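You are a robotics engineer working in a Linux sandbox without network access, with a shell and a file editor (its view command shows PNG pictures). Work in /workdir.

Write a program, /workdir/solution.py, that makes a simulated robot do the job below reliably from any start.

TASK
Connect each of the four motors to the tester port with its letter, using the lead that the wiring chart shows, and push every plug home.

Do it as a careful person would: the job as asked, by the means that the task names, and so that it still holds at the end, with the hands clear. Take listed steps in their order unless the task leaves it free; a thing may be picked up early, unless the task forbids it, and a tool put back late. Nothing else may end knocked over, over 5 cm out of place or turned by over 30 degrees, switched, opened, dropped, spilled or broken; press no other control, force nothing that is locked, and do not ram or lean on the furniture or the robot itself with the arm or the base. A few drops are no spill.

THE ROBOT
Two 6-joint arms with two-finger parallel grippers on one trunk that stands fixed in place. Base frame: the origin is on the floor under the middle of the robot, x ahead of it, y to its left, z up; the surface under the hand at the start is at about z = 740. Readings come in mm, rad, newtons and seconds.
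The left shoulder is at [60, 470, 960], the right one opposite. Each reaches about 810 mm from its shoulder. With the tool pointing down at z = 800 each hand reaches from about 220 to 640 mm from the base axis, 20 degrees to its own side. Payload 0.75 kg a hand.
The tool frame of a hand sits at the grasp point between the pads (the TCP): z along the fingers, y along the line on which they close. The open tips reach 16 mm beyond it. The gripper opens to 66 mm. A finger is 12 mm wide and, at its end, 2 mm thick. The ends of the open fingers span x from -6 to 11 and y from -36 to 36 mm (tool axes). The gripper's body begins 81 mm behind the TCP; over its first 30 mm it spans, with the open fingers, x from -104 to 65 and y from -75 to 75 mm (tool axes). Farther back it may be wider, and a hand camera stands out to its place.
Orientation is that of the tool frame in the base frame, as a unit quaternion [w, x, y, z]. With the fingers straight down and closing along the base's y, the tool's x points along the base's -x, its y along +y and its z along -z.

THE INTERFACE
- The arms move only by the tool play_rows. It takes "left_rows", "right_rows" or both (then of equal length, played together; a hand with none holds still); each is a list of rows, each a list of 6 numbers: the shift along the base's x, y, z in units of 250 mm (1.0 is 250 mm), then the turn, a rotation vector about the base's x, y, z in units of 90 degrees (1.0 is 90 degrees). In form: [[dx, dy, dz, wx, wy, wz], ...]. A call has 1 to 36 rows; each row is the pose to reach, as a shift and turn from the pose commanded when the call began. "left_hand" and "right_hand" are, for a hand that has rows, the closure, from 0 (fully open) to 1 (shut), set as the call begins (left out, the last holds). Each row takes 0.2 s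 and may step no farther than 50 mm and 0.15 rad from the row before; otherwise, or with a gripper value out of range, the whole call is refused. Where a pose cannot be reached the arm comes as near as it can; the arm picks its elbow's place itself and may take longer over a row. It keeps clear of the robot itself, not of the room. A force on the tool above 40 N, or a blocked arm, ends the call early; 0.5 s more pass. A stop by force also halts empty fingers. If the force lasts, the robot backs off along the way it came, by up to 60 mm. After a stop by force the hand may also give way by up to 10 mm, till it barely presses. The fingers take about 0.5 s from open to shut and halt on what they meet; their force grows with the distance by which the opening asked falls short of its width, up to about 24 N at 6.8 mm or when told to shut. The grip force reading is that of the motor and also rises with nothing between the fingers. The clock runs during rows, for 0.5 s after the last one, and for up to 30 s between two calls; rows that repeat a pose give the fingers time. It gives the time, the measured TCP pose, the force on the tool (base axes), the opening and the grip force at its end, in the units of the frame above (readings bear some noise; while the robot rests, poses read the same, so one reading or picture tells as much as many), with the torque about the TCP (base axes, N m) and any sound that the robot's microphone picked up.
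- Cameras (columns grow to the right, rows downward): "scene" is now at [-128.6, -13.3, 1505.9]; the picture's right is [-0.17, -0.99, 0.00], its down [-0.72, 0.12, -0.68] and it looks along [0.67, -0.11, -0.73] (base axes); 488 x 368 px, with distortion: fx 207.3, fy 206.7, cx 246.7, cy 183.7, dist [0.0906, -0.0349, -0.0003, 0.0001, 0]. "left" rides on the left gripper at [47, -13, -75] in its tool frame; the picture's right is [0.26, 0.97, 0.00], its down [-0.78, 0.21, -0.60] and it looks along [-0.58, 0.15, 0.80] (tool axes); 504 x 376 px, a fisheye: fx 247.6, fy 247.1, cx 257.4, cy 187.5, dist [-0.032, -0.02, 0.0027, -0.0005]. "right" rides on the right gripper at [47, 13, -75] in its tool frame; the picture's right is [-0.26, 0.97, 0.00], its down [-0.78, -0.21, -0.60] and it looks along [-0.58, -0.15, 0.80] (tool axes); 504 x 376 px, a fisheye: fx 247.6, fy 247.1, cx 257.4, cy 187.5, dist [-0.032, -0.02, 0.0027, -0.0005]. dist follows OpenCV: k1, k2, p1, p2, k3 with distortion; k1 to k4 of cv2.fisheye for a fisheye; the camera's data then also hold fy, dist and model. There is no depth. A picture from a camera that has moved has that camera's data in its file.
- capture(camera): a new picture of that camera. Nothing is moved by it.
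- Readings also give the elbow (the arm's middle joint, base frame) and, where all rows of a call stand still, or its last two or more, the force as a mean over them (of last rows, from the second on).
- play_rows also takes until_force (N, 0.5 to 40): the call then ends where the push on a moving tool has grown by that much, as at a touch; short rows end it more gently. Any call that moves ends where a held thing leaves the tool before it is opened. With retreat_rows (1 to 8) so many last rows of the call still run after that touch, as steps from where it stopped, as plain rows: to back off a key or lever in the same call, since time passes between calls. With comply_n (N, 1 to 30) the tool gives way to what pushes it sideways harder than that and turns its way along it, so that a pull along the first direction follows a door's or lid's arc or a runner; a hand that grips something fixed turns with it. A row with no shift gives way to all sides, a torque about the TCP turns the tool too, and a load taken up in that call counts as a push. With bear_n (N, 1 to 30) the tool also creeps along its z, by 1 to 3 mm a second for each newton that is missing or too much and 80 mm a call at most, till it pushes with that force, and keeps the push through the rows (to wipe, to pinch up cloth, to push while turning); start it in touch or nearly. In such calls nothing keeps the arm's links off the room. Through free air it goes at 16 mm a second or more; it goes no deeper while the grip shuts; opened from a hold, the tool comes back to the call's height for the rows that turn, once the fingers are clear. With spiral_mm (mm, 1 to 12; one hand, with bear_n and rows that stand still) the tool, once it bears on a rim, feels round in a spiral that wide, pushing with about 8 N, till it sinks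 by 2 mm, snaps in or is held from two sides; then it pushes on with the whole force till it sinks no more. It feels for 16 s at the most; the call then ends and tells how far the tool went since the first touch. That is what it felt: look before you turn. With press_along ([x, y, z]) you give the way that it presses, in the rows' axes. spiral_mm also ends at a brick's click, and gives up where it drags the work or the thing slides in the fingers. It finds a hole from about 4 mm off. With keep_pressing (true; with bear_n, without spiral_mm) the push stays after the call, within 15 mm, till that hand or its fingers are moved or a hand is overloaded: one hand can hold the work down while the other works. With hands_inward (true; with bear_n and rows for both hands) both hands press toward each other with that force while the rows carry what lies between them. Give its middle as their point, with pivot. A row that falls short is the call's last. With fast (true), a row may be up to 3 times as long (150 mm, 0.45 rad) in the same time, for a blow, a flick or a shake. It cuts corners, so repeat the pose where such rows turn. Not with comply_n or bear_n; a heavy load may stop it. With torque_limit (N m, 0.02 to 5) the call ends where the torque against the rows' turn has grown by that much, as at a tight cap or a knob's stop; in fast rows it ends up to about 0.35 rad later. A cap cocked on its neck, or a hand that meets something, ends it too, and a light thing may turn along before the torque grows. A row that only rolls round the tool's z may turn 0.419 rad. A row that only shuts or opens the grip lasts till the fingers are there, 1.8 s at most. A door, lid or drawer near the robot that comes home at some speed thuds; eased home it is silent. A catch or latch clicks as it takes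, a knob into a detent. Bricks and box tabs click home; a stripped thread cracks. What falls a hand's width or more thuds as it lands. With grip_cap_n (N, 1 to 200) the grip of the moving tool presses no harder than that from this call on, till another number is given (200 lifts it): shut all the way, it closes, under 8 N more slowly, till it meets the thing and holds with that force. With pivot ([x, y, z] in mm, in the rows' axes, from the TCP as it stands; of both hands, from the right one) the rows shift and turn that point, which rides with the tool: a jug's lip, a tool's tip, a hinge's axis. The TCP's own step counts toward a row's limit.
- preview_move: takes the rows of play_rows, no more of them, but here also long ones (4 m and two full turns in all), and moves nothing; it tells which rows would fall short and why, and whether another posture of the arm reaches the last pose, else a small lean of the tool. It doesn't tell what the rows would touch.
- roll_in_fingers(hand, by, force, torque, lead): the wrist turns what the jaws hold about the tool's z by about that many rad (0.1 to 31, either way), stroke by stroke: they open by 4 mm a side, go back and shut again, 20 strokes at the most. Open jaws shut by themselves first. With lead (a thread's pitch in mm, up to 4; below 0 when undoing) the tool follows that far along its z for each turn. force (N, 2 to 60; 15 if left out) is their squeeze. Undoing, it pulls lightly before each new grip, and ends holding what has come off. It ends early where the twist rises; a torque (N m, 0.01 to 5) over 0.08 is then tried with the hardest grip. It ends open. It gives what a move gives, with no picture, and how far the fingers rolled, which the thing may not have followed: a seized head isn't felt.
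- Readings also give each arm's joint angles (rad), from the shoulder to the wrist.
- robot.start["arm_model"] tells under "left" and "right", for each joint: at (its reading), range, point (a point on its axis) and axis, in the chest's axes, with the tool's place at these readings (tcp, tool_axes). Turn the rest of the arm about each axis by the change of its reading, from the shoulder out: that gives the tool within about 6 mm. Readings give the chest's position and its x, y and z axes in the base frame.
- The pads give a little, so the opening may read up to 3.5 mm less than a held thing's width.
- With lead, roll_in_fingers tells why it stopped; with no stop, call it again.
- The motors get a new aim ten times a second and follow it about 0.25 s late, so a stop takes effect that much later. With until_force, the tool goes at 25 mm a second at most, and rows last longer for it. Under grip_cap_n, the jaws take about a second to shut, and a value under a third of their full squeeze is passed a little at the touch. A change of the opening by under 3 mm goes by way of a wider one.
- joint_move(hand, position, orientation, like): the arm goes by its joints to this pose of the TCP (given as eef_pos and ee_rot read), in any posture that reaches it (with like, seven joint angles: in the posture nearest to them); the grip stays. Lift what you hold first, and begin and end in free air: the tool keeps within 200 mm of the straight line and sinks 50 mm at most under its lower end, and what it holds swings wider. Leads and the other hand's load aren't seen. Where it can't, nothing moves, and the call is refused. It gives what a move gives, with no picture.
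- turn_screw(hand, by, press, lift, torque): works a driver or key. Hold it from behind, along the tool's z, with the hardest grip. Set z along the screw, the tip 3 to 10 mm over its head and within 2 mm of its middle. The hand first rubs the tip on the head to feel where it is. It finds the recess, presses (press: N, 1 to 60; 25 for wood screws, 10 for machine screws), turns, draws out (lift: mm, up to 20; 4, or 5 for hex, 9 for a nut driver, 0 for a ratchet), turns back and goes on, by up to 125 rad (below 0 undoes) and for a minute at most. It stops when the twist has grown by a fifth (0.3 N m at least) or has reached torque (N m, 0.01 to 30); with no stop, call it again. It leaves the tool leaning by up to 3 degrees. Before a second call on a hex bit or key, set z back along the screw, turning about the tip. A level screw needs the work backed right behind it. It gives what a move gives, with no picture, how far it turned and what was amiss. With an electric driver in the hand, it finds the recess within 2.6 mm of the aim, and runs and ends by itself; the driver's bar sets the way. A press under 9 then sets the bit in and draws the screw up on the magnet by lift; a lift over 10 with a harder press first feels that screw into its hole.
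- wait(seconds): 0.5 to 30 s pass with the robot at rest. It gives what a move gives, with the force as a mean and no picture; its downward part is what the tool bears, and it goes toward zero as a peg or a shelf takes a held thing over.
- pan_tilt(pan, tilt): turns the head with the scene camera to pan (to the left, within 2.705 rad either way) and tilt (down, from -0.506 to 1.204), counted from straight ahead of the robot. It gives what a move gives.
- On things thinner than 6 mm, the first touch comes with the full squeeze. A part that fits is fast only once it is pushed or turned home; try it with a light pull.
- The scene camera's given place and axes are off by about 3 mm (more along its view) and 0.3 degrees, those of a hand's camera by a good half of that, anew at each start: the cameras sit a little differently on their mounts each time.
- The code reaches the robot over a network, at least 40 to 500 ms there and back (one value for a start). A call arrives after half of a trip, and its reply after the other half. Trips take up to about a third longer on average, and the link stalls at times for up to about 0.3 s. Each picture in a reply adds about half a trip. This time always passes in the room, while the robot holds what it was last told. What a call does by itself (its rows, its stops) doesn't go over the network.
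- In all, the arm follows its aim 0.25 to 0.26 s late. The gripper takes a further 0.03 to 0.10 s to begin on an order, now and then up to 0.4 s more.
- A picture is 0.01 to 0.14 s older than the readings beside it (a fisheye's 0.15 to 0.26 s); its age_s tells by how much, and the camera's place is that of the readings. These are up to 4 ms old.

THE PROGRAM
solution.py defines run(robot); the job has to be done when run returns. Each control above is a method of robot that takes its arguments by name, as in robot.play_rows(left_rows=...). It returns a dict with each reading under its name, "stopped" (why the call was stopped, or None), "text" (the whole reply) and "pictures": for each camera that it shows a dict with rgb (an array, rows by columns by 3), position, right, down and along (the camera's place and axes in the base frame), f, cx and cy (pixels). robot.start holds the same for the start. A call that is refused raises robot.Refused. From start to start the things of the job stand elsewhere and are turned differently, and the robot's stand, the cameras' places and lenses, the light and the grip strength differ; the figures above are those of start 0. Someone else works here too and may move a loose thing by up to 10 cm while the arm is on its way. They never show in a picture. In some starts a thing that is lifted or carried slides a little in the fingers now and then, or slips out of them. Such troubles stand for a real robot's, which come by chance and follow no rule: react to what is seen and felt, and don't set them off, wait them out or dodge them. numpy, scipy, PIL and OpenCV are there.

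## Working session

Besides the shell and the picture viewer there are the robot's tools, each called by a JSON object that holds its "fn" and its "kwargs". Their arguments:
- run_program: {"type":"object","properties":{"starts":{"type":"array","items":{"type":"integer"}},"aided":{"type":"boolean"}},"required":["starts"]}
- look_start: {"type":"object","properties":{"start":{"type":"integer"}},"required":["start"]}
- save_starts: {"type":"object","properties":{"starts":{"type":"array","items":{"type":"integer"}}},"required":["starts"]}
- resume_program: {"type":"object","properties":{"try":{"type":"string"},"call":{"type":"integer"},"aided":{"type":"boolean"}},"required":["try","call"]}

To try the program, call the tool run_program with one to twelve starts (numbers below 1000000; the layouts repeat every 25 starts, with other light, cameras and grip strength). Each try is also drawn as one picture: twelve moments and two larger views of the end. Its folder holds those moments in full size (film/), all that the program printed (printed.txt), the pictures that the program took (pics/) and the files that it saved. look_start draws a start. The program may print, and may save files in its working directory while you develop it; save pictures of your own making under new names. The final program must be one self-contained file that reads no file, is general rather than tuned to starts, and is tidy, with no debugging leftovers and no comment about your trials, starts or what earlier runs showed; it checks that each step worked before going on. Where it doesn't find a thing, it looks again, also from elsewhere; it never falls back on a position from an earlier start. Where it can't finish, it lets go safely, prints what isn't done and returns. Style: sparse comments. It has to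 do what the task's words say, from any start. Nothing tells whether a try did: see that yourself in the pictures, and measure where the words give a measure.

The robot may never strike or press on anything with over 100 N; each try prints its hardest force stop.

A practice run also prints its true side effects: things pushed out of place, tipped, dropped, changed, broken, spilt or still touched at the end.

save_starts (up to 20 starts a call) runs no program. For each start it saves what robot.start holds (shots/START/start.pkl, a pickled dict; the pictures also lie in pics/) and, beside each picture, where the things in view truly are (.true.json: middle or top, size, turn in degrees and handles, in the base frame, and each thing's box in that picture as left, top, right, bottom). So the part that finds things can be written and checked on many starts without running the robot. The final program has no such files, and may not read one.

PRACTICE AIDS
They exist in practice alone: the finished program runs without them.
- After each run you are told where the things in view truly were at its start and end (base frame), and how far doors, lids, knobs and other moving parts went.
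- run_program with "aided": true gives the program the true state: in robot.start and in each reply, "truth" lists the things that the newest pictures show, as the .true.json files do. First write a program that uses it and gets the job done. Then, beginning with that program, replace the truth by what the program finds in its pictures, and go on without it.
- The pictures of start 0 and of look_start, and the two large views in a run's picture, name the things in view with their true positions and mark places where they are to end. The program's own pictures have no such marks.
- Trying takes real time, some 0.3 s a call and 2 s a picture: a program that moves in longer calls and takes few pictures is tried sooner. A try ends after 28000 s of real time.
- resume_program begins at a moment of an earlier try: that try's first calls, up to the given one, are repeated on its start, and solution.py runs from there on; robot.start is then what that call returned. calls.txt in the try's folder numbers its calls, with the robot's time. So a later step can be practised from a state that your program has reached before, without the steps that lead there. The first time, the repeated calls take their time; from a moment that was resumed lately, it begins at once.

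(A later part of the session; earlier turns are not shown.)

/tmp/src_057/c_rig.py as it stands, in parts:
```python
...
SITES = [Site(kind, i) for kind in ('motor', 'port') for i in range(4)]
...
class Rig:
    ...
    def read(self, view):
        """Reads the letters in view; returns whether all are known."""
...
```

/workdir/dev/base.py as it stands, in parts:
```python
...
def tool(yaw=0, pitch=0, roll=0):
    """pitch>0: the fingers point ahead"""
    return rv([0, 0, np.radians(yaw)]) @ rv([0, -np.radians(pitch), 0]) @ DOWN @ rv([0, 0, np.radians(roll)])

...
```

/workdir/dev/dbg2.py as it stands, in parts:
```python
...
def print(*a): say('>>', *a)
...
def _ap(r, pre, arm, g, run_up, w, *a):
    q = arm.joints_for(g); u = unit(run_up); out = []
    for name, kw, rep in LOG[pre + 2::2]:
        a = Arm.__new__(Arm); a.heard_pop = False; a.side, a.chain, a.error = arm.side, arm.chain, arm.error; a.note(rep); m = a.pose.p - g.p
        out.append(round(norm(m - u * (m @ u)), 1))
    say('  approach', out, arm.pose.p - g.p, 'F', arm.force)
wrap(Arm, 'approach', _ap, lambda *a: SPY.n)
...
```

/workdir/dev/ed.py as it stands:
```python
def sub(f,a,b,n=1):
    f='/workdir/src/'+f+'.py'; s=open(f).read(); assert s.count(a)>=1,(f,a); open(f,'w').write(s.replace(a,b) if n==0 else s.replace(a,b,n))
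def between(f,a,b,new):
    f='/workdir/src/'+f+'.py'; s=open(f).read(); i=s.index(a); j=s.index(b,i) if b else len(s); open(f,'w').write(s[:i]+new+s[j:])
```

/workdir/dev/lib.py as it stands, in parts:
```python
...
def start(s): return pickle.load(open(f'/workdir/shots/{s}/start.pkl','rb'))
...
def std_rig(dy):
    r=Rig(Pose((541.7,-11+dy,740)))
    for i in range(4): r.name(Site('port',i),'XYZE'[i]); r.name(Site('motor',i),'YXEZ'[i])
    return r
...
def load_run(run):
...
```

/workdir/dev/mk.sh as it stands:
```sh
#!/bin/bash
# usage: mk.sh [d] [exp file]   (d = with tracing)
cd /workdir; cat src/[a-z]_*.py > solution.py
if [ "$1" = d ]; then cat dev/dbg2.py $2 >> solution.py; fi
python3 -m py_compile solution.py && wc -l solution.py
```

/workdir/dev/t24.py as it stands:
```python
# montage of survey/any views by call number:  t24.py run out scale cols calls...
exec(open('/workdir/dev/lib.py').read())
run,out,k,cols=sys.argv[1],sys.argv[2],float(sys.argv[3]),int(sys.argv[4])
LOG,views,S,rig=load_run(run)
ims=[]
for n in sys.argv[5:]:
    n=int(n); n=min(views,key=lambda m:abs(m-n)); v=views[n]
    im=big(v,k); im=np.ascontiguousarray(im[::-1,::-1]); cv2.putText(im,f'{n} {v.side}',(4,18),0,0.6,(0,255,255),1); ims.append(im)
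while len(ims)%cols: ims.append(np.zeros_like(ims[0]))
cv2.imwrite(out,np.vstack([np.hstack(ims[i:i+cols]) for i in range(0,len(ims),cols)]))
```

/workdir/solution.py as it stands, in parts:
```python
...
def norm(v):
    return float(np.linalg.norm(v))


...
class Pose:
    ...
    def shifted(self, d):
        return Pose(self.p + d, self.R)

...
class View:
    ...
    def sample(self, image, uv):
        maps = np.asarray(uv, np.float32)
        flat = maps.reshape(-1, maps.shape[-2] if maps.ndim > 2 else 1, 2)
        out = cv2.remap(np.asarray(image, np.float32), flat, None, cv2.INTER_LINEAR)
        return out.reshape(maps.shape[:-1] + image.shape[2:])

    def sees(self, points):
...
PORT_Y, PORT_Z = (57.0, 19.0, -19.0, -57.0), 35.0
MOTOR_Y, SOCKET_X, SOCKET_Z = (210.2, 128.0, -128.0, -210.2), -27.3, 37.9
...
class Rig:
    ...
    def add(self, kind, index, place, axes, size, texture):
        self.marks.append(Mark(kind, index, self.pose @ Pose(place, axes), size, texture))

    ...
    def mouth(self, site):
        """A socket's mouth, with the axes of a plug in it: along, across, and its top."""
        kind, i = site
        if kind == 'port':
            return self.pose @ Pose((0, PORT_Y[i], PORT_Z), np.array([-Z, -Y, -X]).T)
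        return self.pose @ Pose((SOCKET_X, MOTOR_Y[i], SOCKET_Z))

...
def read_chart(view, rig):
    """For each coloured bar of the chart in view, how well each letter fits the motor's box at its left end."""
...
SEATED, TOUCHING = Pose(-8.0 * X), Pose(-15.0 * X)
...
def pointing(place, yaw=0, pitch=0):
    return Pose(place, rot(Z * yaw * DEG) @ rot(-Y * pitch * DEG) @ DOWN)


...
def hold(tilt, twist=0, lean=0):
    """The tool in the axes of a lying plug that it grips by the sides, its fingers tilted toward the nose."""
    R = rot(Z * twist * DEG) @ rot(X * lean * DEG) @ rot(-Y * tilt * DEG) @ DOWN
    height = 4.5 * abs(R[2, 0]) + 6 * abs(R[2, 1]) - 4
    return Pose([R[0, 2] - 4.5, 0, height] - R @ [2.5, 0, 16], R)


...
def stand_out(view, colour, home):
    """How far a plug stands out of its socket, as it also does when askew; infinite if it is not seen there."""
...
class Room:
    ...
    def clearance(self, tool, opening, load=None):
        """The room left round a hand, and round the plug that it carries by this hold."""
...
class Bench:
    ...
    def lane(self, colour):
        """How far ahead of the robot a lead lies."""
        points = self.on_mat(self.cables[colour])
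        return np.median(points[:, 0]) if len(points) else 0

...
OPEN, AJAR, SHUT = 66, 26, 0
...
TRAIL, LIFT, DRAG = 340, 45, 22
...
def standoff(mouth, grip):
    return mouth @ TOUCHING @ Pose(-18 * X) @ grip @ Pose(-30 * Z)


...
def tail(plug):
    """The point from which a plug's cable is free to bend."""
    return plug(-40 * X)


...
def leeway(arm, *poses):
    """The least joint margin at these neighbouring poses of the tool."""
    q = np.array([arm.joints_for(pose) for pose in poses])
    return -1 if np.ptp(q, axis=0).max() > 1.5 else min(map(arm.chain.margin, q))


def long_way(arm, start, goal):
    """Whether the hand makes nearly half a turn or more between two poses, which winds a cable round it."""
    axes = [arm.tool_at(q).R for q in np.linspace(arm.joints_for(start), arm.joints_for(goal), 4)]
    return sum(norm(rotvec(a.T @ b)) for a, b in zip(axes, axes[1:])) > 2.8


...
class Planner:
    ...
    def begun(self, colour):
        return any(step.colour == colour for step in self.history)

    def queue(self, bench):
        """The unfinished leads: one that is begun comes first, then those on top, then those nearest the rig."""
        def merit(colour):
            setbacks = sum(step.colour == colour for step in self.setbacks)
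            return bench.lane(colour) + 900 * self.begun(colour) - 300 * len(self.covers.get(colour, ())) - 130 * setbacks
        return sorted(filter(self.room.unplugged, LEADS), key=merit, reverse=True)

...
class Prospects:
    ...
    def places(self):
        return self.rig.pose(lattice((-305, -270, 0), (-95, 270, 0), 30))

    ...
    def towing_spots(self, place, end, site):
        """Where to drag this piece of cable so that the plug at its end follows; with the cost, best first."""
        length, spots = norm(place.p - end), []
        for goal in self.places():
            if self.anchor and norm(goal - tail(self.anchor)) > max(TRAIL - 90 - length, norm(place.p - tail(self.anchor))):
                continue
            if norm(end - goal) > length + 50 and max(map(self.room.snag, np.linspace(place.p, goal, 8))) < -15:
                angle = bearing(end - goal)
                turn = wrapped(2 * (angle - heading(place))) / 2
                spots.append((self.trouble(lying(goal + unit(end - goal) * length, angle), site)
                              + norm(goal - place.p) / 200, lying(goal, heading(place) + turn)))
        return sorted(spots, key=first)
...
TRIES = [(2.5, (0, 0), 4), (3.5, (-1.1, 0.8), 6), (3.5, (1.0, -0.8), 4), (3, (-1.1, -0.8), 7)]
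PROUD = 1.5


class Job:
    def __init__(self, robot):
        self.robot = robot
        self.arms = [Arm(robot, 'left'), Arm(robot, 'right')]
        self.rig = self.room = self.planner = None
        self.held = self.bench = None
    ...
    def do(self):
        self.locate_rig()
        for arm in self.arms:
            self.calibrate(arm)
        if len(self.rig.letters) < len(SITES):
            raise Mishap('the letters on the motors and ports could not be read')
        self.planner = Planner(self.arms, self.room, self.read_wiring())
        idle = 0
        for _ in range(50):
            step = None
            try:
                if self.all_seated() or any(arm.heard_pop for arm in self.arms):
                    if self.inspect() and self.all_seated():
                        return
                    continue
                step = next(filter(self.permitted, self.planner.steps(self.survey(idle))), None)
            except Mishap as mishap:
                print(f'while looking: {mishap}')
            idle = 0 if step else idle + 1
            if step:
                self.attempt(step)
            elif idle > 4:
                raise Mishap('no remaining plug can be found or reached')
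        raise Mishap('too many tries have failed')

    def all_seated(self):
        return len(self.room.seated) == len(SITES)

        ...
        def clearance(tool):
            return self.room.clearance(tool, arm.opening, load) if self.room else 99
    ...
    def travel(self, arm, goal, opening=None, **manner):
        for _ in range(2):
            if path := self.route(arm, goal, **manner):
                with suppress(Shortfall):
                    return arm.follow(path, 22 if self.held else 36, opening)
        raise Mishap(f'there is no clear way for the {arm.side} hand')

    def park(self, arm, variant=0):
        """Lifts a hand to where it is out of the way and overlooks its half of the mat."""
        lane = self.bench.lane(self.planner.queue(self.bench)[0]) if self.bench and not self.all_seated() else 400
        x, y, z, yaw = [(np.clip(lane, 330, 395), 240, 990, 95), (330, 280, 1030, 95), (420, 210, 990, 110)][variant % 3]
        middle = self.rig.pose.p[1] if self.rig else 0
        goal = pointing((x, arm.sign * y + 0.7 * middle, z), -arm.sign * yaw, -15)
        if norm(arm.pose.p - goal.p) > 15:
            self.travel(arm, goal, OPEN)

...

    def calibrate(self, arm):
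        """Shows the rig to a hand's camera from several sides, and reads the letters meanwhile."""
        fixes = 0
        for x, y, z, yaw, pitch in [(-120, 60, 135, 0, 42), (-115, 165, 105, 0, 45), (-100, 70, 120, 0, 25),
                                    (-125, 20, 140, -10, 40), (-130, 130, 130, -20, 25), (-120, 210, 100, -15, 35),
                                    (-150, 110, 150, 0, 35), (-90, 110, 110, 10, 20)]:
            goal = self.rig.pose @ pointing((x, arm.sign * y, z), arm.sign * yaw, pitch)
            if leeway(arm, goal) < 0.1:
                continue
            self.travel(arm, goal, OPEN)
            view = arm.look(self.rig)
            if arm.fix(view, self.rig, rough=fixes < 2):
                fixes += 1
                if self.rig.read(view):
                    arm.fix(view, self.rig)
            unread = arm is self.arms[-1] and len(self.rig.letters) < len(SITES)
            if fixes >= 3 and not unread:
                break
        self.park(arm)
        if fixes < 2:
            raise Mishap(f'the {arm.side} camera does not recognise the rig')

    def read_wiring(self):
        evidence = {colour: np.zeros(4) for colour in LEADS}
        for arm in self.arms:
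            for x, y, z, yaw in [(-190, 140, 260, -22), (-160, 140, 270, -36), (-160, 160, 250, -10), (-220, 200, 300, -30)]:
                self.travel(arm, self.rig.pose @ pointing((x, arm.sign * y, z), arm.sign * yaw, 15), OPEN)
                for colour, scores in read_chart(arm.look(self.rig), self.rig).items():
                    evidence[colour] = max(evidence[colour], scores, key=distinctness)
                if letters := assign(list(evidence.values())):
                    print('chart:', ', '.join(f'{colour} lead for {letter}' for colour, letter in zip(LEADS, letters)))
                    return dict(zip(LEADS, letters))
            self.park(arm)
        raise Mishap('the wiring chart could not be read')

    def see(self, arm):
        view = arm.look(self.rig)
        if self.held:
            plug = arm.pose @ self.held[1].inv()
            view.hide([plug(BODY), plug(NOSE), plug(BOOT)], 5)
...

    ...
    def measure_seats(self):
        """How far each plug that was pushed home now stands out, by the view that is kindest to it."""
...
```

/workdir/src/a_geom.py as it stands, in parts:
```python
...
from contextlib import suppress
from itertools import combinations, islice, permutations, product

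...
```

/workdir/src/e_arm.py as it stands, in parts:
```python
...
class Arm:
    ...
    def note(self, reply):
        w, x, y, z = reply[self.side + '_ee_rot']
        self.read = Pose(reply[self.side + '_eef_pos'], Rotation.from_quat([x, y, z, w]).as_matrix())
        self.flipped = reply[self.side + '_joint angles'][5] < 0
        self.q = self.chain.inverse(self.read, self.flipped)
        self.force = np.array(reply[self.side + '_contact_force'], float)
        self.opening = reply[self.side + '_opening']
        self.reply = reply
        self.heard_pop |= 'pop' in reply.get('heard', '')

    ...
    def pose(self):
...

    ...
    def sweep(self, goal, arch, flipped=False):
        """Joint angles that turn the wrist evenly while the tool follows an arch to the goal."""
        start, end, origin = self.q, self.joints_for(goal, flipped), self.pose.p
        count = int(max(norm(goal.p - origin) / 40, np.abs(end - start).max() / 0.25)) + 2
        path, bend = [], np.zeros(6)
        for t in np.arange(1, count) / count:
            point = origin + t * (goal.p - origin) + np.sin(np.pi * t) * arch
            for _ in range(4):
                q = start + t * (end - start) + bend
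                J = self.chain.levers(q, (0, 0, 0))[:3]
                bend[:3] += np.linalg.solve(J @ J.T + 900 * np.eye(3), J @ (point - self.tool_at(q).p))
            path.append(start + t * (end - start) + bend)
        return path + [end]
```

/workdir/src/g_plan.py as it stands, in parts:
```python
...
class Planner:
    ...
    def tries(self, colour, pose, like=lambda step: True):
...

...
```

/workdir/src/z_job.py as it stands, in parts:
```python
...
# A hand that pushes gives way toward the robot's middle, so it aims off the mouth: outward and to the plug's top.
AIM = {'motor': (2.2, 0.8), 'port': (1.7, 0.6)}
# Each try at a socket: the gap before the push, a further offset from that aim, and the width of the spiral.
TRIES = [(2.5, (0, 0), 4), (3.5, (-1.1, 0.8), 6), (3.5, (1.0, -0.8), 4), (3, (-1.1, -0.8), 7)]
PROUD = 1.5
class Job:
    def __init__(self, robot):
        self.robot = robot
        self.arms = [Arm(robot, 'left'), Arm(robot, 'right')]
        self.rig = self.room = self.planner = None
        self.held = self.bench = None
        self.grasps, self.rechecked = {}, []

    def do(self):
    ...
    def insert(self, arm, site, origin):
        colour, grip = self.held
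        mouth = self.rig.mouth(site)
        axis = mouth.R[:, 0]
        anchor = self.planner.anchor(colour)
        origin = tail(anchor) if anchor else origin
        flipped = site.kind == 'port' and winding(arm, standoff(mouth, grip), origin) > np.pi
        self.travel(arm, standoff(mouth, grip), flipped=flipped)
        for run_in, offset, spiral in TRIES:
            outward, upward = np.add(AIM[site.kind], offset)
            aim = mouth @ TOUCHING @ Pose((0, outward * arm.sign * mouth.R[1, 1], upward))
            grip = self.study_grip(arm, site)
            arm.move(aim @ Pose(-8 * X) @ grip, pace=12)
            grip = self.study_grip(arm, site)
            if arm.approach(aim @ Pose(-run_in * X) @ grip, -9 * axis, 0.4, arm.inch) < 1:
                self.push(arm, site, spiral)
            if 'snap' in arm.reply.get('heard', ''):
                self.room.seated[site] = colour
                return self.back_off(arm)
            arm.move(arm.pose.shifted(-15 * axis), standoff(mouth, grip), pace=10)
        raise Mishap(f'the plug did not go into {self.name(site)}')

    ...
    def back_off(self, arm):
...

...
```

```bash
cd /workdir && sed -n '/^\[76 /,/^\[145 /p' runs/059_start76/trace.txt | grep -v "crowding\|fix " | cut -c1-150; python3 dev/t24.py 059_start67 /tmp/m.png 1.1 3 69 77 101 109 111 171
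```

```text
[76 183s] STEP green  [465, 50, 746, -79] left (36, 0, 0) port Y None
[78 193s]   fit 49 [-10.6  -1.5   8.5  -2.7   0.4  -0.9] at [461.5  56.9 754.5] []
[84 204s]   approach [3.5, 3.3, 0.4] [-0.4 -0.2 -0.7] F [-3.6  4.2  3.3]
[85 206s]   stay {'opening': 0} opening 18.5 moved [ 0.1 -1.   0.5]
[86 208s]   stay {'opening': 26} opening 26.2 moved [ 0.4  0.1 -0.1]
[88 211s]   approach [0.7] [0.2 0.6 1.4] F [-3.5  2.4  2.8]
[89 213s]   stay {'opening': 0} opening 10.8 moved [ 0.9 -0.5 -0.3]
[93 221s]   stay {'opening': 26} opening 25.9 moved [ 0.2  0.4 -3.1]
[97 227s]   bench green [(0.92, [477, 40, 746, -75])] []
[98 227s] STEP green  [477, 40, 746, -75] left (41, 0, 0) port Y None
[100 237s]   fit 47 [-12.7  -1.    7.6  -2.3   0.3   1.6] at [474.1  46.9 753.6] []
[104 246s]   approach [1.8, 1.1] [-1.1  0.1 -0.5] F [-3.   3.5  3.4]
[105 247s]   stay {'opening': 0} opening 18.9 moved [ 0.5 -0.8 -0. ]
[106 249s]   stay {'opening': 26} opening 25.9 moved [-0.2  0.5 -0.6]
[108 252s]   approach [1.4] [1.2 0.7 1.7] F [-3.3  2.7  3.2]
[109 254s]   stay {'opening': 0} opening 10.8 moved [ 0.4 -1.1  0.5]
[114 268s]   stay {'opening': 26} opening 25.9 moved [ 0.4 -0.2 -1.1]
[119 277s]   bench green [(0.9, [492, 34, 746, -67])] []
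[120 277s] STEP green CABLE [455, 115, 744, 115] left (0, 0, 0) None [388, 298, 746, 111]
[125 297s]   approach [0.9] [ 0.7 -0.6  1.3] F [-6.   5.1  1.8]
[126 298s]   stay {'opening': 0} opening 2.4 moved [ 0.2 -1.6 -0.1]
[130 307s]   stay {'opening': 26} opening 26.2 moved [-0.3  1.1 -1. ]
[135 320s]   bench green [(0.97, [416, 217, 746, -64])] []
[136 320s] STEP green  [416, 217, 746, -64] left (36, 0, 0) port Y None
[138 329s]   fit 78 [ 0.8  0.3 -1.   0.7  0.2  0.9] at [417.9 216.  745. ] []
[150 349s]   approach [2.2, 3.1, 2.7, 3.1, 2.0, 0.8] [0.7 0.4 0.8] F [-2.5 -0.2 13.8]
[151 351s]   stay {'opening': 0} opening 15.7 moved [-1.2 -0.1 -1.6]
[154 359s]   fit 65 [-1.3  0.3  0.5  0.4 -1.7  2.4] at [521.6 103.9 830.7] []
[156 362s]   fit 65 [ 0.3 -0.1 -0.2 -0.2 -0.5 -0.8] at [543.7 107.9 798.3] []
[166 375s]   approach [0.5, 0.9, 0.5, 0.4, 0.1] [-0.1 -0.1  0.4] F [-5.1  3.7  1. ]
[167 381s]   ! play_rows ['the left tool went since the first touch: [-0.5, 0.4, -6.2]', 'heard: snap', 'stopped in row 3 (left hand): it sank and bea
[167 381s]   stay {'bear_n': 15, 'spiral_mm': 4} opening 15.7 moved [  0.2  -1.1 -11.5]
[168 383s]   stay {'opening': 26} opening 25.9 moved [-0.1  0.4 -0.1]
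[171 386s]   out green [545. 108. 783.] -0.4 []
[179 403s]   over yellow [416.  84. 743.] set()
[179 403s]   bench yellow [(0.95, [378, 237, 746, 109]), (0.92, [479, -134, 746, -75])] []
[180 403s] STEP yellow  [479, -134, 746, -75] right (14, 8, 9) motor E None
[183 416s]   tips True [-3.2 -0.5  1.4]
[183 416s]   fit 79 [-0.7 -0.4  0.5 -0.5  0.1 -1.3] at [ 477.7 -134.1  746.5] []
[185 421s]   approach [1.2] [ 0.7 -1.  -0.8] F [-3.1 -1.8  4.1]
[186 422s]   stay {'opening': 0} opening 15.7 moved [ 0.2 -0.2  0.1]
[189 428s]   fit 65 [-2.8 -0.5  2.2  4.4  1.4 -3. ] at [477.5 -39.  810.1] []
[191 430s]   fit 61 [-0.1 -0.   0.1 -0.2  0.2 -0. ] at [496.5 -42.3 779. ] []
[201 444s]   approach [1.9, 0.4, 0.6, 0.4, 0.3] [ 0.2 -0.1  0.2] F [-6.3 -6.4  1. ]
[202 450s]   ! play_rows ['the right tool went since the first touch: [7.2, -0.6, 1.6]', 'heard: snap', 'stopped in row 3 (right hand): it sank and be
[202 450s]   stay {'bear_n': 15, 'spiral_mm': 4} opening 15.7 moved [10.4  2.7  0.9]
[203 452s]   stay {'opening': 26} opening 25.9 moved [ 0.8 -0.3 -0.6]
[206 455s]   out yellow [511. -39. 778.] -0.5 []
[210 462s]   bench yellow [(0.92, [385, 244, 746, 79])] []
[211 462s] STEP yellow  [385, 244, 746, 79] left (36, 0, 0) port E None
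[214 475s]   fit 71 [-2.6 -0.5  2.7  1.2 -1.2 -0.4] at [383.6 242.8 748.7] []
[216 480s]   approach [0.8] [ 0.8  0.3 -2.2] F [-2.5  4.9  2. ]
[217 482s]   stay {'opening': 0} opening 15.7 moved [-0.1 -0.7 -0.4]
[221 492s]   fit 60 [  0.9  -0.1   1.4   0.4 -10.   -0.1] at [523.6  30.3 824.8] []
[223 495s]   fit 61 [ 0.1 -0.  -0.1 -0.5 -0.1 -0.2] at [547.3  32.2 795.5] []
[235 511s]   approach [0.6, 0.7, 0.6, 0.8, 0.5, 0.4] [ 0.3 -0.1  0.2] F [-3.5  5.4  3.4]
[236 518s]   ! play_rows ['the left tool went since the first touch: [0.7, 1.2, -6.3]', 'heard: snap', 'stopped in row 3 (left hand): it sank and bear
[236 518s]   stay {'bear_n': 15, 'spiral_mm': 4} opening 15.7 moved [  0.4  -0.3 -10.7]
[237 519s]   stay {'opening': 26} opening 25.9 moved [ 0.8 -1.3  1.8]
[240 522s]   out yellow [545.  32. 783.] 0.3 []
[246 539s]   bench blue [(0.95, [363, -142, 746, -105]), (0.9, [463, 231, 746, 75])] []
[247 539s] STEP blue  [363, -142, 746, -105] right (28, 0, 0) motor Z [257, -216, 791, -115]
[250 553s]   fit 78 [-0.5  0.1  0.4 -0.1  0.4 -0.6] at [ 363.7 -140.8  746.4] []
[254 561s]   approach [1.5, 0.4] [-0.4 -0.  -2. ] F [-4.1 -4.5  2.2]
[255 563s]   stay {'opening': 0} opening 15.7 moved [ 1.4 -0.5  0.2]
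[260 575s]   fit 66 [ 1.4 -0.3  1.9 -2.9  0.3 -2. ] at [ 474.  -118.3  803.1] []
[262 578s]   fit 57 [ 0.4  0.1 -0.2  1.2 -0.6  1.4] at [ 496.8 -122.6  774.9] []
[266 584s]   approach [0.8, 0.4] [-0.2 -0.4  0.1] F [-3.4 -4.4  2.2]
[267 592s]   ! play_rows ['the right tool went since the first touch: [6.5, -0.2, 0.4]', 'heard: snap', 'stopped in row 3 (right hand): it sank and be
[267 592s]   stay {'bear_n': 15, 'spiral_mm': 4} opening 15.7 moved [11.6  3.1  0.1]
[268 593s]   stay {'opening': 26} opening 25.9 moved [0.1 0.5 0.1]
[271 596s]   out blue [ 511. -121.  778.] -0.9 []
[275 604s]   bench blue [(0.92, [439, 144, 746, 53])] []
[276 604s] STEP blue  [439, 144, 746, 53] left (36, 0, 0) port Z None
[279 617s]   fit 60 [ 2.8  0.6 -1.9  1.   0.   0.1] at [438.8 145.6 744.1] []
[281 622s]   approach [0.7] [0.4 0.6 1.6] F [-2.6  4.6  2.3]
[282 624s]   stay {'opening': 0} opening 15.7 moved [ 0.5 -0.5 -0.5]
[286 635s]   fit 74 [-1.5  0.1 -2.2  0.5 -0.   1.2] at [523.4  71.  828.1] []
[288 637s]   fit 73 [ 0.  -0.  -0.  -0.2 -0.4 -0.2] at [545.   70.4 798.7] []
[290 641s]   approach [0.3] [ 0.2 -0.3  0.7] F [-3.5  4.7  2.3]
[291 647s]   ! play_rows ['the left tool went since the first touch: [-0.4, 0.8, -6.8]', 'heard: snap', 'stopped in row 3 (left hand): it sank and bea
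[291 647s]   stay {'bear_n': 15, 'spiral_mm': 4} opening 15.7 moved [ -0.1  -0.2 -11.8]
[292 649s]   stay {'opening': 26} opening 25.9 moved [ 0.1 -0.   0.1]
[295 652s]   out blue [545.  70. 783.] -0.7 []
[302 671s]   bench red [(0.96, [348, 320, 746, 90]), (0.94, [344, -66, 746, -90])] []
[303 671s] STEP red  [348, 320, 746, 90] left (35, 0, 0) motor X [445, 434, 791, 79]
[306 685s]   fit 79 [-3.4 -0.3  2.2  0.4  0.9 -1.5] at [349.1 320.6 748.2] []
[308 690s]   approach [0.2] [-0.2  0.1 -0.9] F [-3.1  2.4  2.2]
[309 692s]   stay {'opening': 0} opening 15.7 moved [ 0.9 -1.  -0. ]
[313 701s]   fit 74 [ 1.2  0.2 -0.3  0.1 -1.6  1.6] at [467.  213.9 801. ] []
[315 703s]   fit 77 [ 0.2 -0.  -0.   0.2 -0.4 -0.2] at [494.7 218.8 778.3] []
[321 712s]   approach [1.2, 0.7, 0.4] [-0.3 -0.2  0.3] F [-5.2  3.9  1. ]
[322 718s]   ! play_rows ['the left tool went since the first touch: [5.4, -0.3, 0.3]', 'heard: snap', 'stopped in row 3 (left hand): it sank and bear
[322 718s]   stay {'bear_n': 15, 'spiral_mm': 4} opening 15.7 moved [ 9.9 -2.3 -0.7]
[323 720s]   stay {'opening': 26} opening 25.9 moved [ 0.1 -0.4  0.1]
[326 723s]   out red [509. 217. 778.] -0.6 []
[330 731s]   bench red [(0.94, [359, -4, 746, -56])] []
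[331 731s] STEP red  [359, -4, 746, -56] left (36, 8, 9) port X None
[333 741s]   fit 71 [ 1.4  0.1 -0.9 -0.4  0.4 -0.1] at [358.7  -3.6 745.1] []
[335 746s]   approach [0.8] [ 0.2 -0.8  1.1] F [-1.9  4.3  2.3]
[336 748s]   stay {'opening': 0} opening 16.1 moved [ 0.6 -0.8  0.6]
[340 758s]   fit 55 [ 3.7  1.4 -5.6  2.5 -4.4 -0.1] at [526.5 145.3 823.7] []
[342 760s]   fit 56 [ 0.5 -0.3 -0.2 -1.5 -0.2 -1.8] at [544.6 144.8 799.1] []
[348 769s]   approach [0.6, 1.4, 0.3] [-0.3 -0.2  0.6] F [-2.9  2.5  3.3]
[349 775s]   ! play_rows ['the left tool went since the first touch: [0.3, -0.2, -5.9]', 'heard: snap', 'stopped in row 3 (left hand): it sank and bea
[349 775s]   stay {'bear_n': 15, 'spiral_mm': 4} opening 15.7 moved [  2.1  -1.7 -16.4]
[350 777s]   stay {'opening': 26} opening 25.9 moved [-0.3 -0.4  0.2]
[353 780s]   out red [545. 146. 783.] -1.1 []
[358 795s]   out green [508. 299. 778.] -0.8 []
[358 795s]   out green [545. 108. 783.] 0.1 []
[358 795s]   out red [509. 217. 778.] -1.0 []
[358 795s]   out red [545. 146. 783.] -0.9 []
[361 808s]   out yellow [511. -39. 778.] -0.8 []
[361 808s]   out yellow [545.  32. 783.] -0.4 []
[361 808s]   out blue [ 511. -121.  778.] -1.4 []
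[361 808s]   out blue [545.  70. 783.] 0.1 []
[362 814s] >> motor Y: green lead
[362 814s] >> motor X: red lead
[362 814s] >> motor E: yellow lead
[362 814s] >> motor Z: blue lead
[362 814s] >> port X: red lead
[362 814s] >> port Y: green lead
[362 814s] >> port Z: blue lead
[362 814s] >> port E: yellow lead
[362 814s] END cpu 61
```

View /tmp/m.png

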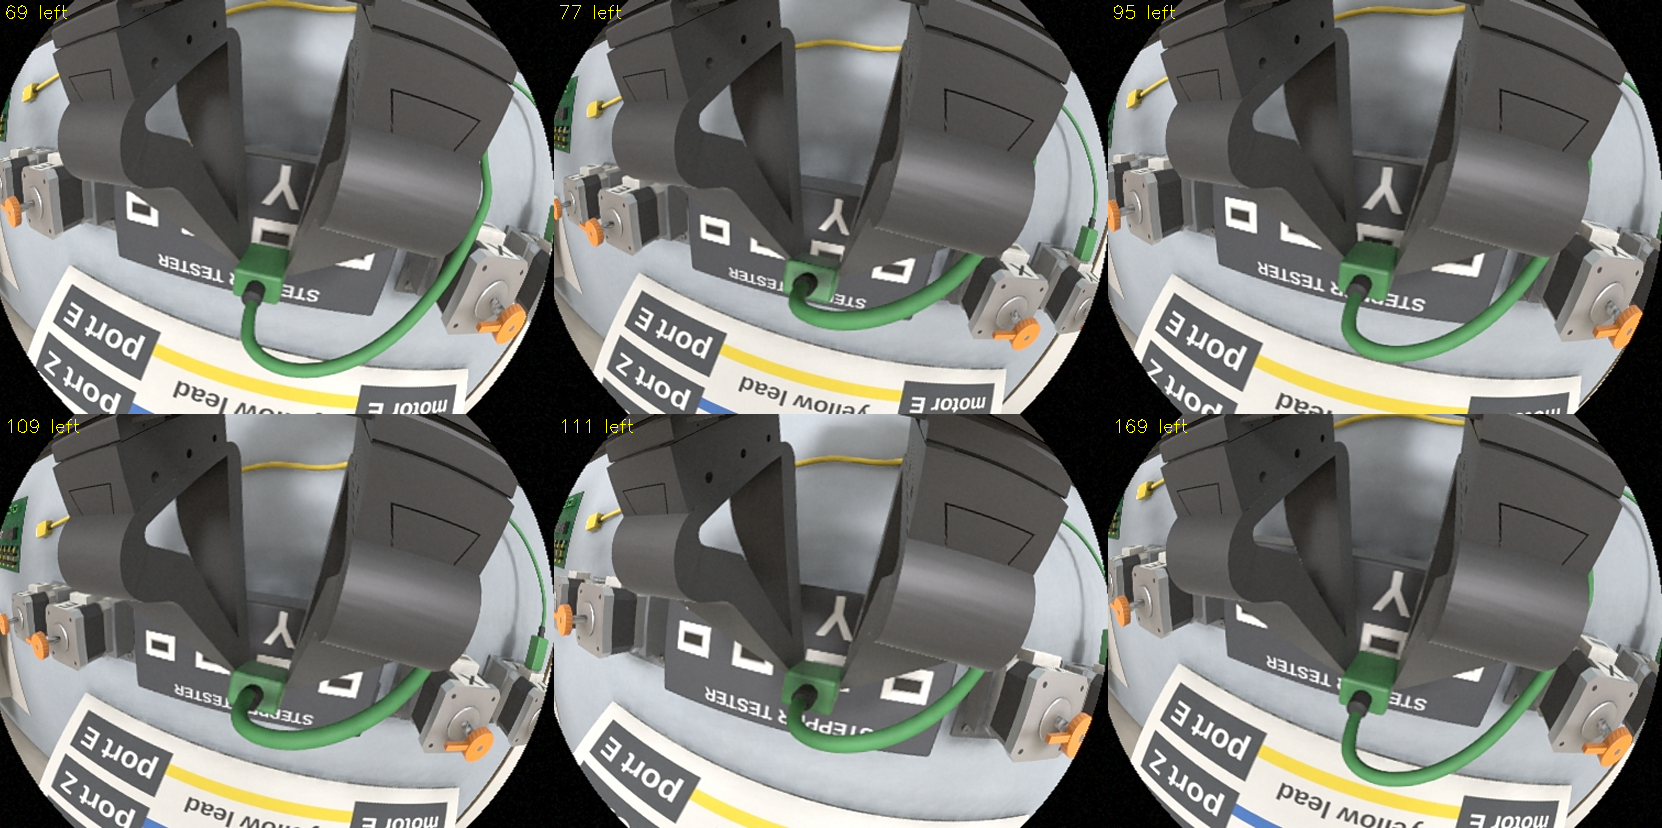

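```bash
cd /workdir && python3 - <<'EOF'
exec(open('/workdir/dev/lib.py').read())
LOG,views,S,rig=load_run('059_start67')
for n in range(113,121):
    name,kw,r=LOG[n]
    print(n,name,{k:(v if 'rows' not in k else len(v)) for k,v in kw.items() if k not in('like','orientation','position','press_along')},r.get('left_eef_pos'),r.get('left_contact_force'),r.get('left_moment'),np.round(r.get('left_joint angles',[]),2))
print(np.array(LOG[118][1]['left_rows'])*[250,250,250,90,90,90])
v=views[111]; print(v.tool.p, v.tool.R[:,2], rig.pose.p)
EOF
```

```text
113 joint_move {'hand': 'left'} [533.2, 26.9, 795.5] [-6.7, 7.5, 1.7] [0.1, 0.11, 0.1] [ 0.9   1.06  0.    0.84 -0.61  0.96 -1.98]
114 joint_move {'hand': 'left'} [529.0, 28.5, 797.0] [6.5, -9.4, -5.1] [-0.09, -0.1, -0.08] [ 0.9   1.04  0.    0.86 -0.59  0.96 -1.99]
115 joint_move {'hand': 'left'} [533.5, 27.5, 795.1] [-6.1, 7.1, 1.8] [0.06, 0.12, 0.08] [ 0.89  1.05  0.    0.85 -0.6   0.94 -1.98]
116 play_rows {'left_rows': 3, 'bear_n': 15, 'spiral_mm': 6} [532.0, 28.6, 786.7] [-0.9, 1.8, 0.7] [-0.13, -0.08, -0.13] [ 0.9   1.05  0.    0.9  -0.66  0.89 -1.9 ]
117 joint_move {'hand': 'left'} [532.0, 28.6, 786.7] [4.1, -6.7, -1.0] [0.07, 0.16, 0.11] [ 0.9   1.04  0.    0.91 -0.66  0.89 -1.89]
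118 play_rows {'left_rows': 6} [522.8, 29.2, 788.1] [-2.7, 1.7, 2.0] [0.05, 0.14, 0.05] [ 0.91  1.03  0.    0.91 -0.63  0.92 -1.94]
119 joint_move {'hand': 'left'} [522.9, 29.1, 788.3] [1.4, -0.4, 0.4] [-0.03, -0.04, -0.06] [ 0.91  1.03  0.    0.91 -0.63  0.92 -1.94]
120 play_rows {'left_rows': 24} [423.9, -49.5, 829.7] [-1.8, 1.2, 1.2] [0.04, -0.1, 0.11] [ 0.72  1.01  0.    1.    1.1   1.04 -1.78]
[[ -0.94   0.6   13.97  -0.3    0.03   0.1 ]
 [ -1.34   0.76  21.33  -0.25   0.07   0.  ]
 [ -6.6   -0.26  28.74   0.02   0.55  -0.17]
 [-11.04  -0.17  36.08   0.28   1.04  -0.24]
 [-15.33  -0.19  43.49   0.55   1.52  -0.29]
 [-19.75  -0.13  50.85   0.81   2.02  -0.37]]
[517.18   4.48 808.21] [ 0.64 -0.01 -0.77] [533.75 -14.5  740.  ]
```

```bash
cd /workdir && cat > dev/t66.py <<'EOF'
exec(open('/workdir/dev/t63.py').read().split("np.set_printoptions")[0])
for kind in ('port','motor'):
  for hand in 'LR':
    v=[r for r in rows if r[0].startswith(kind) and r[1]==hand and r[5]==1]
    s=1 if hand=='L' else -1
    a=0 if kind=='port' else 2
    off=[r for r in v if max(abs(r[9][a]),abs(r[9][1]))>1.5 or not r[10]]
    print(kind,hand,len(v),'straight',len(v)-len(off),' (x or z, outward):',' '.join(f"({r[9][a]:.1f},{s*r[9][1]:.1f}){'' if r[10] else 'F'}" for r in off))
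EOF
echo old; python3 dev/t66.py 056 057; echo new; python3 dev/t66.py 058 059
```

```text
old
port L 32 straight 19  (x or z, outward): (-5.1,0.2) (-4.5,0.6) (2.3,-0.9)F (-4.4,0.4)F (-1.5,-3.0)F (-4.9,-0.3) (-4.0,0.0) (-5.1,-0.3) (-4.9,0.6) (-0.9,2.3) (-5.0,0.0) (-0.7,-2.0) (-3.5,-0.2)
port R 30 straight 22  (x or z, outward): (0.8,-2.1) (0.8,0.6)F (-3.4,-0.4) (-2.1,-1.9) (-2.0,-2.2) (0.0,-2.0) (1.2,0.8)F (-0.9,-2.7)
motor L 31 straight 29  (x or z, outward): (-7.1,-1.8)F (0.8,-1.7)
motor R 30 straight 29  (x or z, outward): (3.5,-0.9)
new
port L 50 straight 35  (x or z, outward): (-1.7,1.5) (0.7,1.1)F (-0.8,-2.0) (-1.6,-0.7) (-5.2,-2.4) (-1.9,1.9) (-3.5,1.9) (-3.1,-3.3)F (0.6,-2.5)F (-3.2,1.3)F (-5.2,0.0) (-4.1,0.0) (-4.5,0.2) (-5.4,2.1) (-0.8,1.8)
port R 48 straight 45  (x or z, outward): (-2.6,-2.0) (-3.9,2.1) (-0.8,-1.6)
motor L 48 straight 44  (x or z, outward): (4.7,-0.3)F (0.7,-1.9) (7.4,-2.7)F (-9.6,-0.8)F
motor R 48 straight 46  (x or z, outward): (-0.5,-0.2)F (1.6,0.6)
```

```bash
cd /workdir && cat > /tmp/e4.py <<'EOF'
import sys; sys.path.insert(0,'/workdir/dev')
from ed import *
sub('z_job', "'port': (1.7, 0.6)}", "'port': (1.7, 1.1)}")
sub('z_job', "        self.grasps, self.rechecked = {}, []", "        self.grasps, self.rechecked = {}, []\n        self.tries = {site: cycle(TRIES) for site in SITES}")
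sub('z_job', "for run_in, offset, spiral in TRIES:\n", "for run_in, offset, spiral in islice(self.tries[site], len(TRIES)):\n")
sub('z_job', "TRIES = [(2.5, (0, 0), 4), (3.5, (-1.1, 0.8), 6), (3.5, (1.0, -0.8), 4), (3, (-1.1, -0.8), 7)]",
 "TRIES = [(2.5, (0, 0), 4), (3.5, (-0.6, 1.0), 6), (3.5, (0.8, -0.8), 4), (3, (0.6, 1.2), 5), (3, (-1.1, -0.8), 7)]")
sub('a_geom', "import combinations, islice,", "import combinations, cycle, islice,")
EOF
python3 /tmp/e4.py; sed -n '/def insert/,/def push/p' src/z_job.py
```

```text
    def insert(self, arm, site, origin):
        colour, grip = self.held
        mouth = self.rig.mouth(site)
        axis = mouth.R[:, 0]
        anchor = self.planner.anchor(colour)
        origin = tail(anchor) if anchor else origin
        flipped = site.kind == 'port' and winding(arm, standoff(mouth, grip), origin) > np.pi
        self.travel(arm, standoff(mouth, grip), flipped=flipped)
        for run_in, offset, spiral in islice(self.tries[site], len(TRIES)):
            outward, upward = np.add(AIM[site.kind], offset)
            aim = mouth @ TOUCHING @ Pose((0, outward * arm.sign * mouth.R[1, 1], upward))
            grip = self.study_grip(arm, site)
            arm.move(aim @ Pose(-8 * X) @ grip, pace=12)
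            grip = self.study_grip(arm, site)
            if arm.approach(aim @ Pose(-run_in * X) @ grip, -9 * axis, 0.4, arm.inch) < 1:
                self.push(arm, site, spiral)
            if 'snap' in arm.reply.get('heard', ''):
                self.room.seated[site] = colour
                return self.back_off(arm)
            arm.move(arm.pose.shifted(-15 * axis), standoff(mouth, grip), pace=10)
        raise Mishap(f'the plug did not go into {self.name(site)}')

    def push(self, arm, site, spiral):
```

```bash
cd /workdir && cat > /tmp/e5.py <<'EOF'
import sys; sys.path.insert(0,'/workdir/dev')
from ed import *
sub('z_job', "        self.grasps, self.rechecked = {}, []\n        self.tries = {site: cycle(TRIES) for site in SITES}", "        self.grasps, self.missed, self.rechecked = {}, [], []")
sub('z_job', "for run_in, offset, spiral in islice(self.tries[site], len(TRIES)):\n", "for _ in range(4):\n            run_in, offset, spiral = TRIES[self.missed.count(site) % len(TRIES)]\n")
sub('z_job', "                return self.back_off(arm)\n", "                return self.back_off(arm)\n            self.missed.append(site)\n")
sub('a_geom', "import combinations, cycle, islice,", "import combinations, islice,")
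EOF
python3 /tmp/e5.py; dev/mk.sh; awk 'length>120 {print FILENAME": "FNR": "$0}' src/*.py
```

```text
1777 solution.py
src/c_rig.py: 197:         count, labels, stats, _ = cv2.connectedComponentsWithStats(cv2.morphologyEx(mask, cv2.MORPH_OPEN, np.ones((5, 9))))
src/f_room.py: 103:         ends = {(colour, kind): (MOTOR_Y if kind == 'motor' else PORT_Y)[i] for (kind, i), colour in self.seated.items()}
src/g_plan.py: 105:             return bench.lane(colour) + 900 * self.begun(colour) - 300 * len(self.covers.get(colour, ())) - 130 * setbacks
src/g_plan.py: 173:             if site.kind == 'motor' and long_way(grasp.arm, place @ hold(*grasp[1:]), standoff(mouth, hold(grasp.tilt))):
src/g_plan.py: 267:             if self.anchor and norm(goal - tail(self.anchor)) > max(TRAIL - 90 - length, norm(place.p - tail(self.anchor))):
src/z_job.py: 73:         x, y, z, yaw = [(np.clip(lane, 330, 395), 240, 990, 95), (330, 280, 1030, 95), (420, 210, 990, 110)][variant % 3]
src/z_job.py: 119:             for x, y, z, yaw in [(-190, 140, 260, -22), (-160, 140, 270, -36), (-160, 160, 250, -10), (-220, 200, 300, -30)]:
src/z_job.py: 145:         """Looks closely at the crossings of a lead that is next, since lifting it from under another would kink that."""
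src/z_job.py: 155:         for (yaw, pitch), arm in product([(90, 0), (60, 5), (0, 10)], sorted(self.arms, key=lambda arm: -arm.sign * place[1])):
src/z_job.py: 230:             if leeway(arm, tipped @ grip, (tipped @ grip).shifted(LIFT * Z)) > 0.05 and self.room.clearance(tipped @ grip, AJAR) > 3:
src/z_job.py: 307:         for (x, y, z, pitch), arm in product([(-150, 110, 150, 35), (-120, 190, 170, 25), (-160, 30, 140, 40)], self.arms):
src/z_job.py: 323:         amiss = {site: out for site, out in self.measure_seats().items() if out > PROUD * (1 + self.rechecked.count(site))}
```

```bash
cd /workdir && cat > /tmp/e6.py <<'EOF'
import sys; sys.path.insert(0,'/workdir/dev')
from ed import *
sub('c_rig', "        count, labels, stats, _ = cv2.connectedComponentsWithStats(cv2.morphologyEx(mask, cv2.MORPH_OPEN, np.ones((5, 9))))",
 "        mask = cv2.morphologyEx(mask, cv2.MORPH_OPEN, np.ones((5, 9)))\n        count, labels, stats, _ = cv2.connectedComponentsWithStats(mask)")
sub('f_room', "        ends = {(colour, kind): (MOTOR_Y if kind == 'motor' else PORT_Y)[i] for (kind, i), colour in self.seated.items()}",
 "        ends = {(colour, kind): (MOTOR_Y if kind == 'motor' else PORT_Y)[i]\n                for (kind, i), colour in self.seated.items()}")
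sub('g_plan', "            return bench.lane(colour) + 900 * self.begun(colour) - 300 * len(self.covers.get(colour, ())) - 130 * setbacks",
 "            covers = len(self.covers.get(colour, ()))\n            return bench.lane(colour) + 900 * self.begun(colour) - 300 * covers - 130 * setbacks")
sub('g_plan', """            if site.kind == 'motor' and long_way(grasp.arm, place @ hold(*grasp[1:]), standoff(mouth, hold(grasp.tilt))):
                cost += 2.5
""", """            if site.kind == 'motor':
                cost += 2.5 * long_way(grasp.arm, place @ hold(*grasp[1:]), standoff(mouth, hold(grasp.tilt)))
""")
sub('g_plan', """        for goal in self.places():
            if self.anchor and norm(goal - tail(self.anchor)) > max(TRAIL - 90 - length, norm(place.p - tail(self.anchor))):
""", """        tie = tail(self.anchor) if self.anchor else None
        for goal in self.places():
            if self.anchor and norm(goal - tie) > max(TRAIL - 90 - length, norm(place.p - tie)):
""")
sub('z_job', """        x, y, z, yaw = [(np.clip(lane, 330, 395), 240, 990, 95), (330, 280, 1030, 95), (420, 210, 990, 110)][variant % 3]
""", """        perches = [(np.clip(lane, 330, 395), 240, 990, 95), (330, 280, 1030, 95), (420, 210, 990, 110)]
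        x, y, z, yaw = perches[variant % 3]
""")
sub('z_job', """        lane = self.bench.lane(self.planner.queue(self.bench)[0]) if self.bench and not self.all_seated() else 400
""", """        lane = self.bench.lane(self.planner.queue(self.bench)[0]) if self.bench and not self.all_seated() else 400
""")
between('z_job', "        for x, y, z, yaw, pitch in [(-120, 60, 135, 0, 42)", "            if leeway(arm, goal) < 0.1:", "        for goal in self.viewpoints(arm, RIG_VIEWS):\n")
sub('z_job', """        for goal in self.viewpoints(arm, RIG_VIEWS):
            if leeway(arm, goal) < 0.1:
                continue
""", """        for goal in self.viewpoints(arm, RIG_VIEWS):
""")
between('z_job', "            for x, y, z, yaw in [(-190, 140, 260, -22)", "                for colour, scores in read_chart(", """            for goal in self.viewpoints(arm, CHART_VIEWS):
                self.travel(arm, goal, OPEN)
""")
sub('z_job', "    def calibrate(self, arm):", """    def viewpoints(self, arm, views):
        goals = [self.rig.pose @ pointing((x, arm.sign * y, z), arm.sign * yaw, pitch) for x, y, z, yaw, pitch in views]
        return [goal for goal in goals if leeway(arm, goal) > 0.1]

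    def calibrate(self, arm):""")
between('z_job', "        for (x, y, z, pitch), arm in product([(-150, 110, 150, 35)", "        return out\n", """        for arm in self.arms:
            for goal in self.viewpoints(arm, SEAT_VIEWS):
                if sites := [site for site in out if out[site] > PROUD and (site.index < 2) == (arm.sign > 0)]:
                    self.travel(arm, goal, OPEN)
                    view = self.see(arm)
                    for site in sites:
                        home = self.rig.mouth(site) @ SEATED
                        out[site] = min(out[site], stand_out(view, self.room.seated[site], home))
                    self.park(arm)
""")
sub('z_job', "PROUD = 1.5\n", """PROUD = 1.5
# Places of the left hand in the rig's axes, with its yaw and pitch; the right hand mirrors them.
RIG_VIEWS = [(-120, 60, 135, 0, 42), (-115, 165, 105, 0, 45), (-100, 70, 120, 0, 25), (-125, 20, 140, -10, 40),
             (-130, 130, 130, -20, 25), (-120, 210, 100, -15, 35), (-150, 110, 150, 0, 35), (-90, 110, 110, 10, 20)]
CHART_VIEWS = [(-190, 140, 260, -22, 15), (-160, 140, 270, -36, 15), (-160, 160, 250, -10, 15),
               (-220, 200, 300, -30, 15)]
SEAT_VIEWS = [(-150, 110, 150, 0, 35), (-120, 190, 170, 0, 25), (-160, 30, 140, 0, 40)]
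""")
sub('z_job', '"""Looks closely at the crossings of a lead that is next, since lifting it from under another would kink that."""',
 '"""Looks closely at the crossings of the next lead, since lifting it from under another would kink that."""')
sub('z_job', """        for (yaw, pitch), arm in product([(90, 0), (60, 5), (0, 10)], sorted(self.arms, key=lambda arm: -arm.sign * place[1])):
""", """        arms = sorted(self.arms, key=lambda arm: -arm.sign * place[1])
        for (yaw, pitch), arm in product([(90, 0), (60, 5), (0, 10)], arms):
""")
sub('z_job', """            if leeway(arm, tipped @ grip, (tipped @ grip).shifted(LIFT * Z)) > 0.05 and self.room.clearance(tipped @ grip, AJAR) > 3:
""", """            tool = tipped @ grip
            if leeway(arm, tool, tool.shifted(LIFT * Z)) > 0.05 and self.room.clearance(tool, AJAR) > 3:
""")
sub('z_job', """        amiss = {site: out for site, out in self.measure_seats().items() if out > PROUD * (1 + self.rechecked.count(site))}
""", """        amiss = {site: out for site, out in self.measure_seats().items()
                 if out > PROUD * (1 + self.rechecked.count(site))}
""")
EOF
python3 /tmp/e6.py; dev/mk.sh; awk 'length>120 {print FILENAME": "FNR": "$0}' src/*.py; python3 - <<'EOF'
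import ast,re,collections
s=open('/workdir/solution.py').read(); t=ast.parse(s)
words=collections.Counter(re.findall(r'[A-Za-z_]\w*',s))
names=set()
for n in ast.walk(t):
    if isinstance(n,(ast.FunctionDef,ast.ClassDef)): names.add(n.name)
    if isinstance(n,ast.Name) and isinstance(n.ctx,ast.Store): names.add(n.id)
    if isinstance(n,ast.Attribute) and isinstance(n.ctx,ast.Store): names.add(n.attr)
    if isinstance(n,ast.alias): names.add(n.asname or n.name)
print([n for n in names if words[n]<2])
for f in ast.walk(t):
    if isinstance(f,ast.FunctionDef):
        loads={n.id for n in ast.walk(f) if isinstance(n,ast.Name) and isinstance(n.ctx,ast.Load)}
        st={n.id for n in ast.walk(f) if isinstance(n,ast.Name) and isinstance(n.ctx,ast.Store)}|{a.arg for a in f.args.args}
        if st-loads-{'_','self'}: print(f.name,st-loads-{'_','self'})
attrs=collections.Counter(n.attr for n in ast.walk(t) if isinstance(n,ast.Attribute) and isinstance(n.ctx,ast.Load))
print({n.attr for n in ast.walk(t) if isinstance(n,ast.Attribute) and isinstance(n.ctx,ast.Store) and not attrs[n.attr]})
EOF
python3 - <<'EOF'
exec(open('/workdir/dev/lib.py').read())
import types
for s in (0,1,9):
    st=start(s); rb=types.SimpleNamespace(start=st); job=Job(rb); job.rig=std_rig({0:0,1:100,9:-100}[s])
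    print(s,[[len(job.viewpoints(a,V)) for V in (RIG_VIEWS,CHART_VIEWS,SEAT_VIEWS)] for a in job.arms])
EOF
```

```text
1790 solution.py
['force', '__matmul__', 'run', '__call__']
{'force'}
0 [[8, 4, 3], [8, 4, 3]]
1 [[7, 4, 3], [8, 4, 3]]
9 [[8, 4, 3], [7, 4, 3]]
```

```bash
cd /workdir && python3 - <<'EOF'
import sys; sys.path.insert(0,'/workdir/dev')
from ed import *
sub('e_arm', "        self.force = np.array(reply[self.side + '_contact_force'], float)\n", "")
s=open('/workdir/dev/dbg2.py').read().replace("'F', arm.force)","'F', np.array(arm.reply[arm.side + '_contact_force']))"); open('/workdir/dev/dbg2.py','w').write(s)
EOF
dev/mk.sh d
```

```text
1873 solution.py
```

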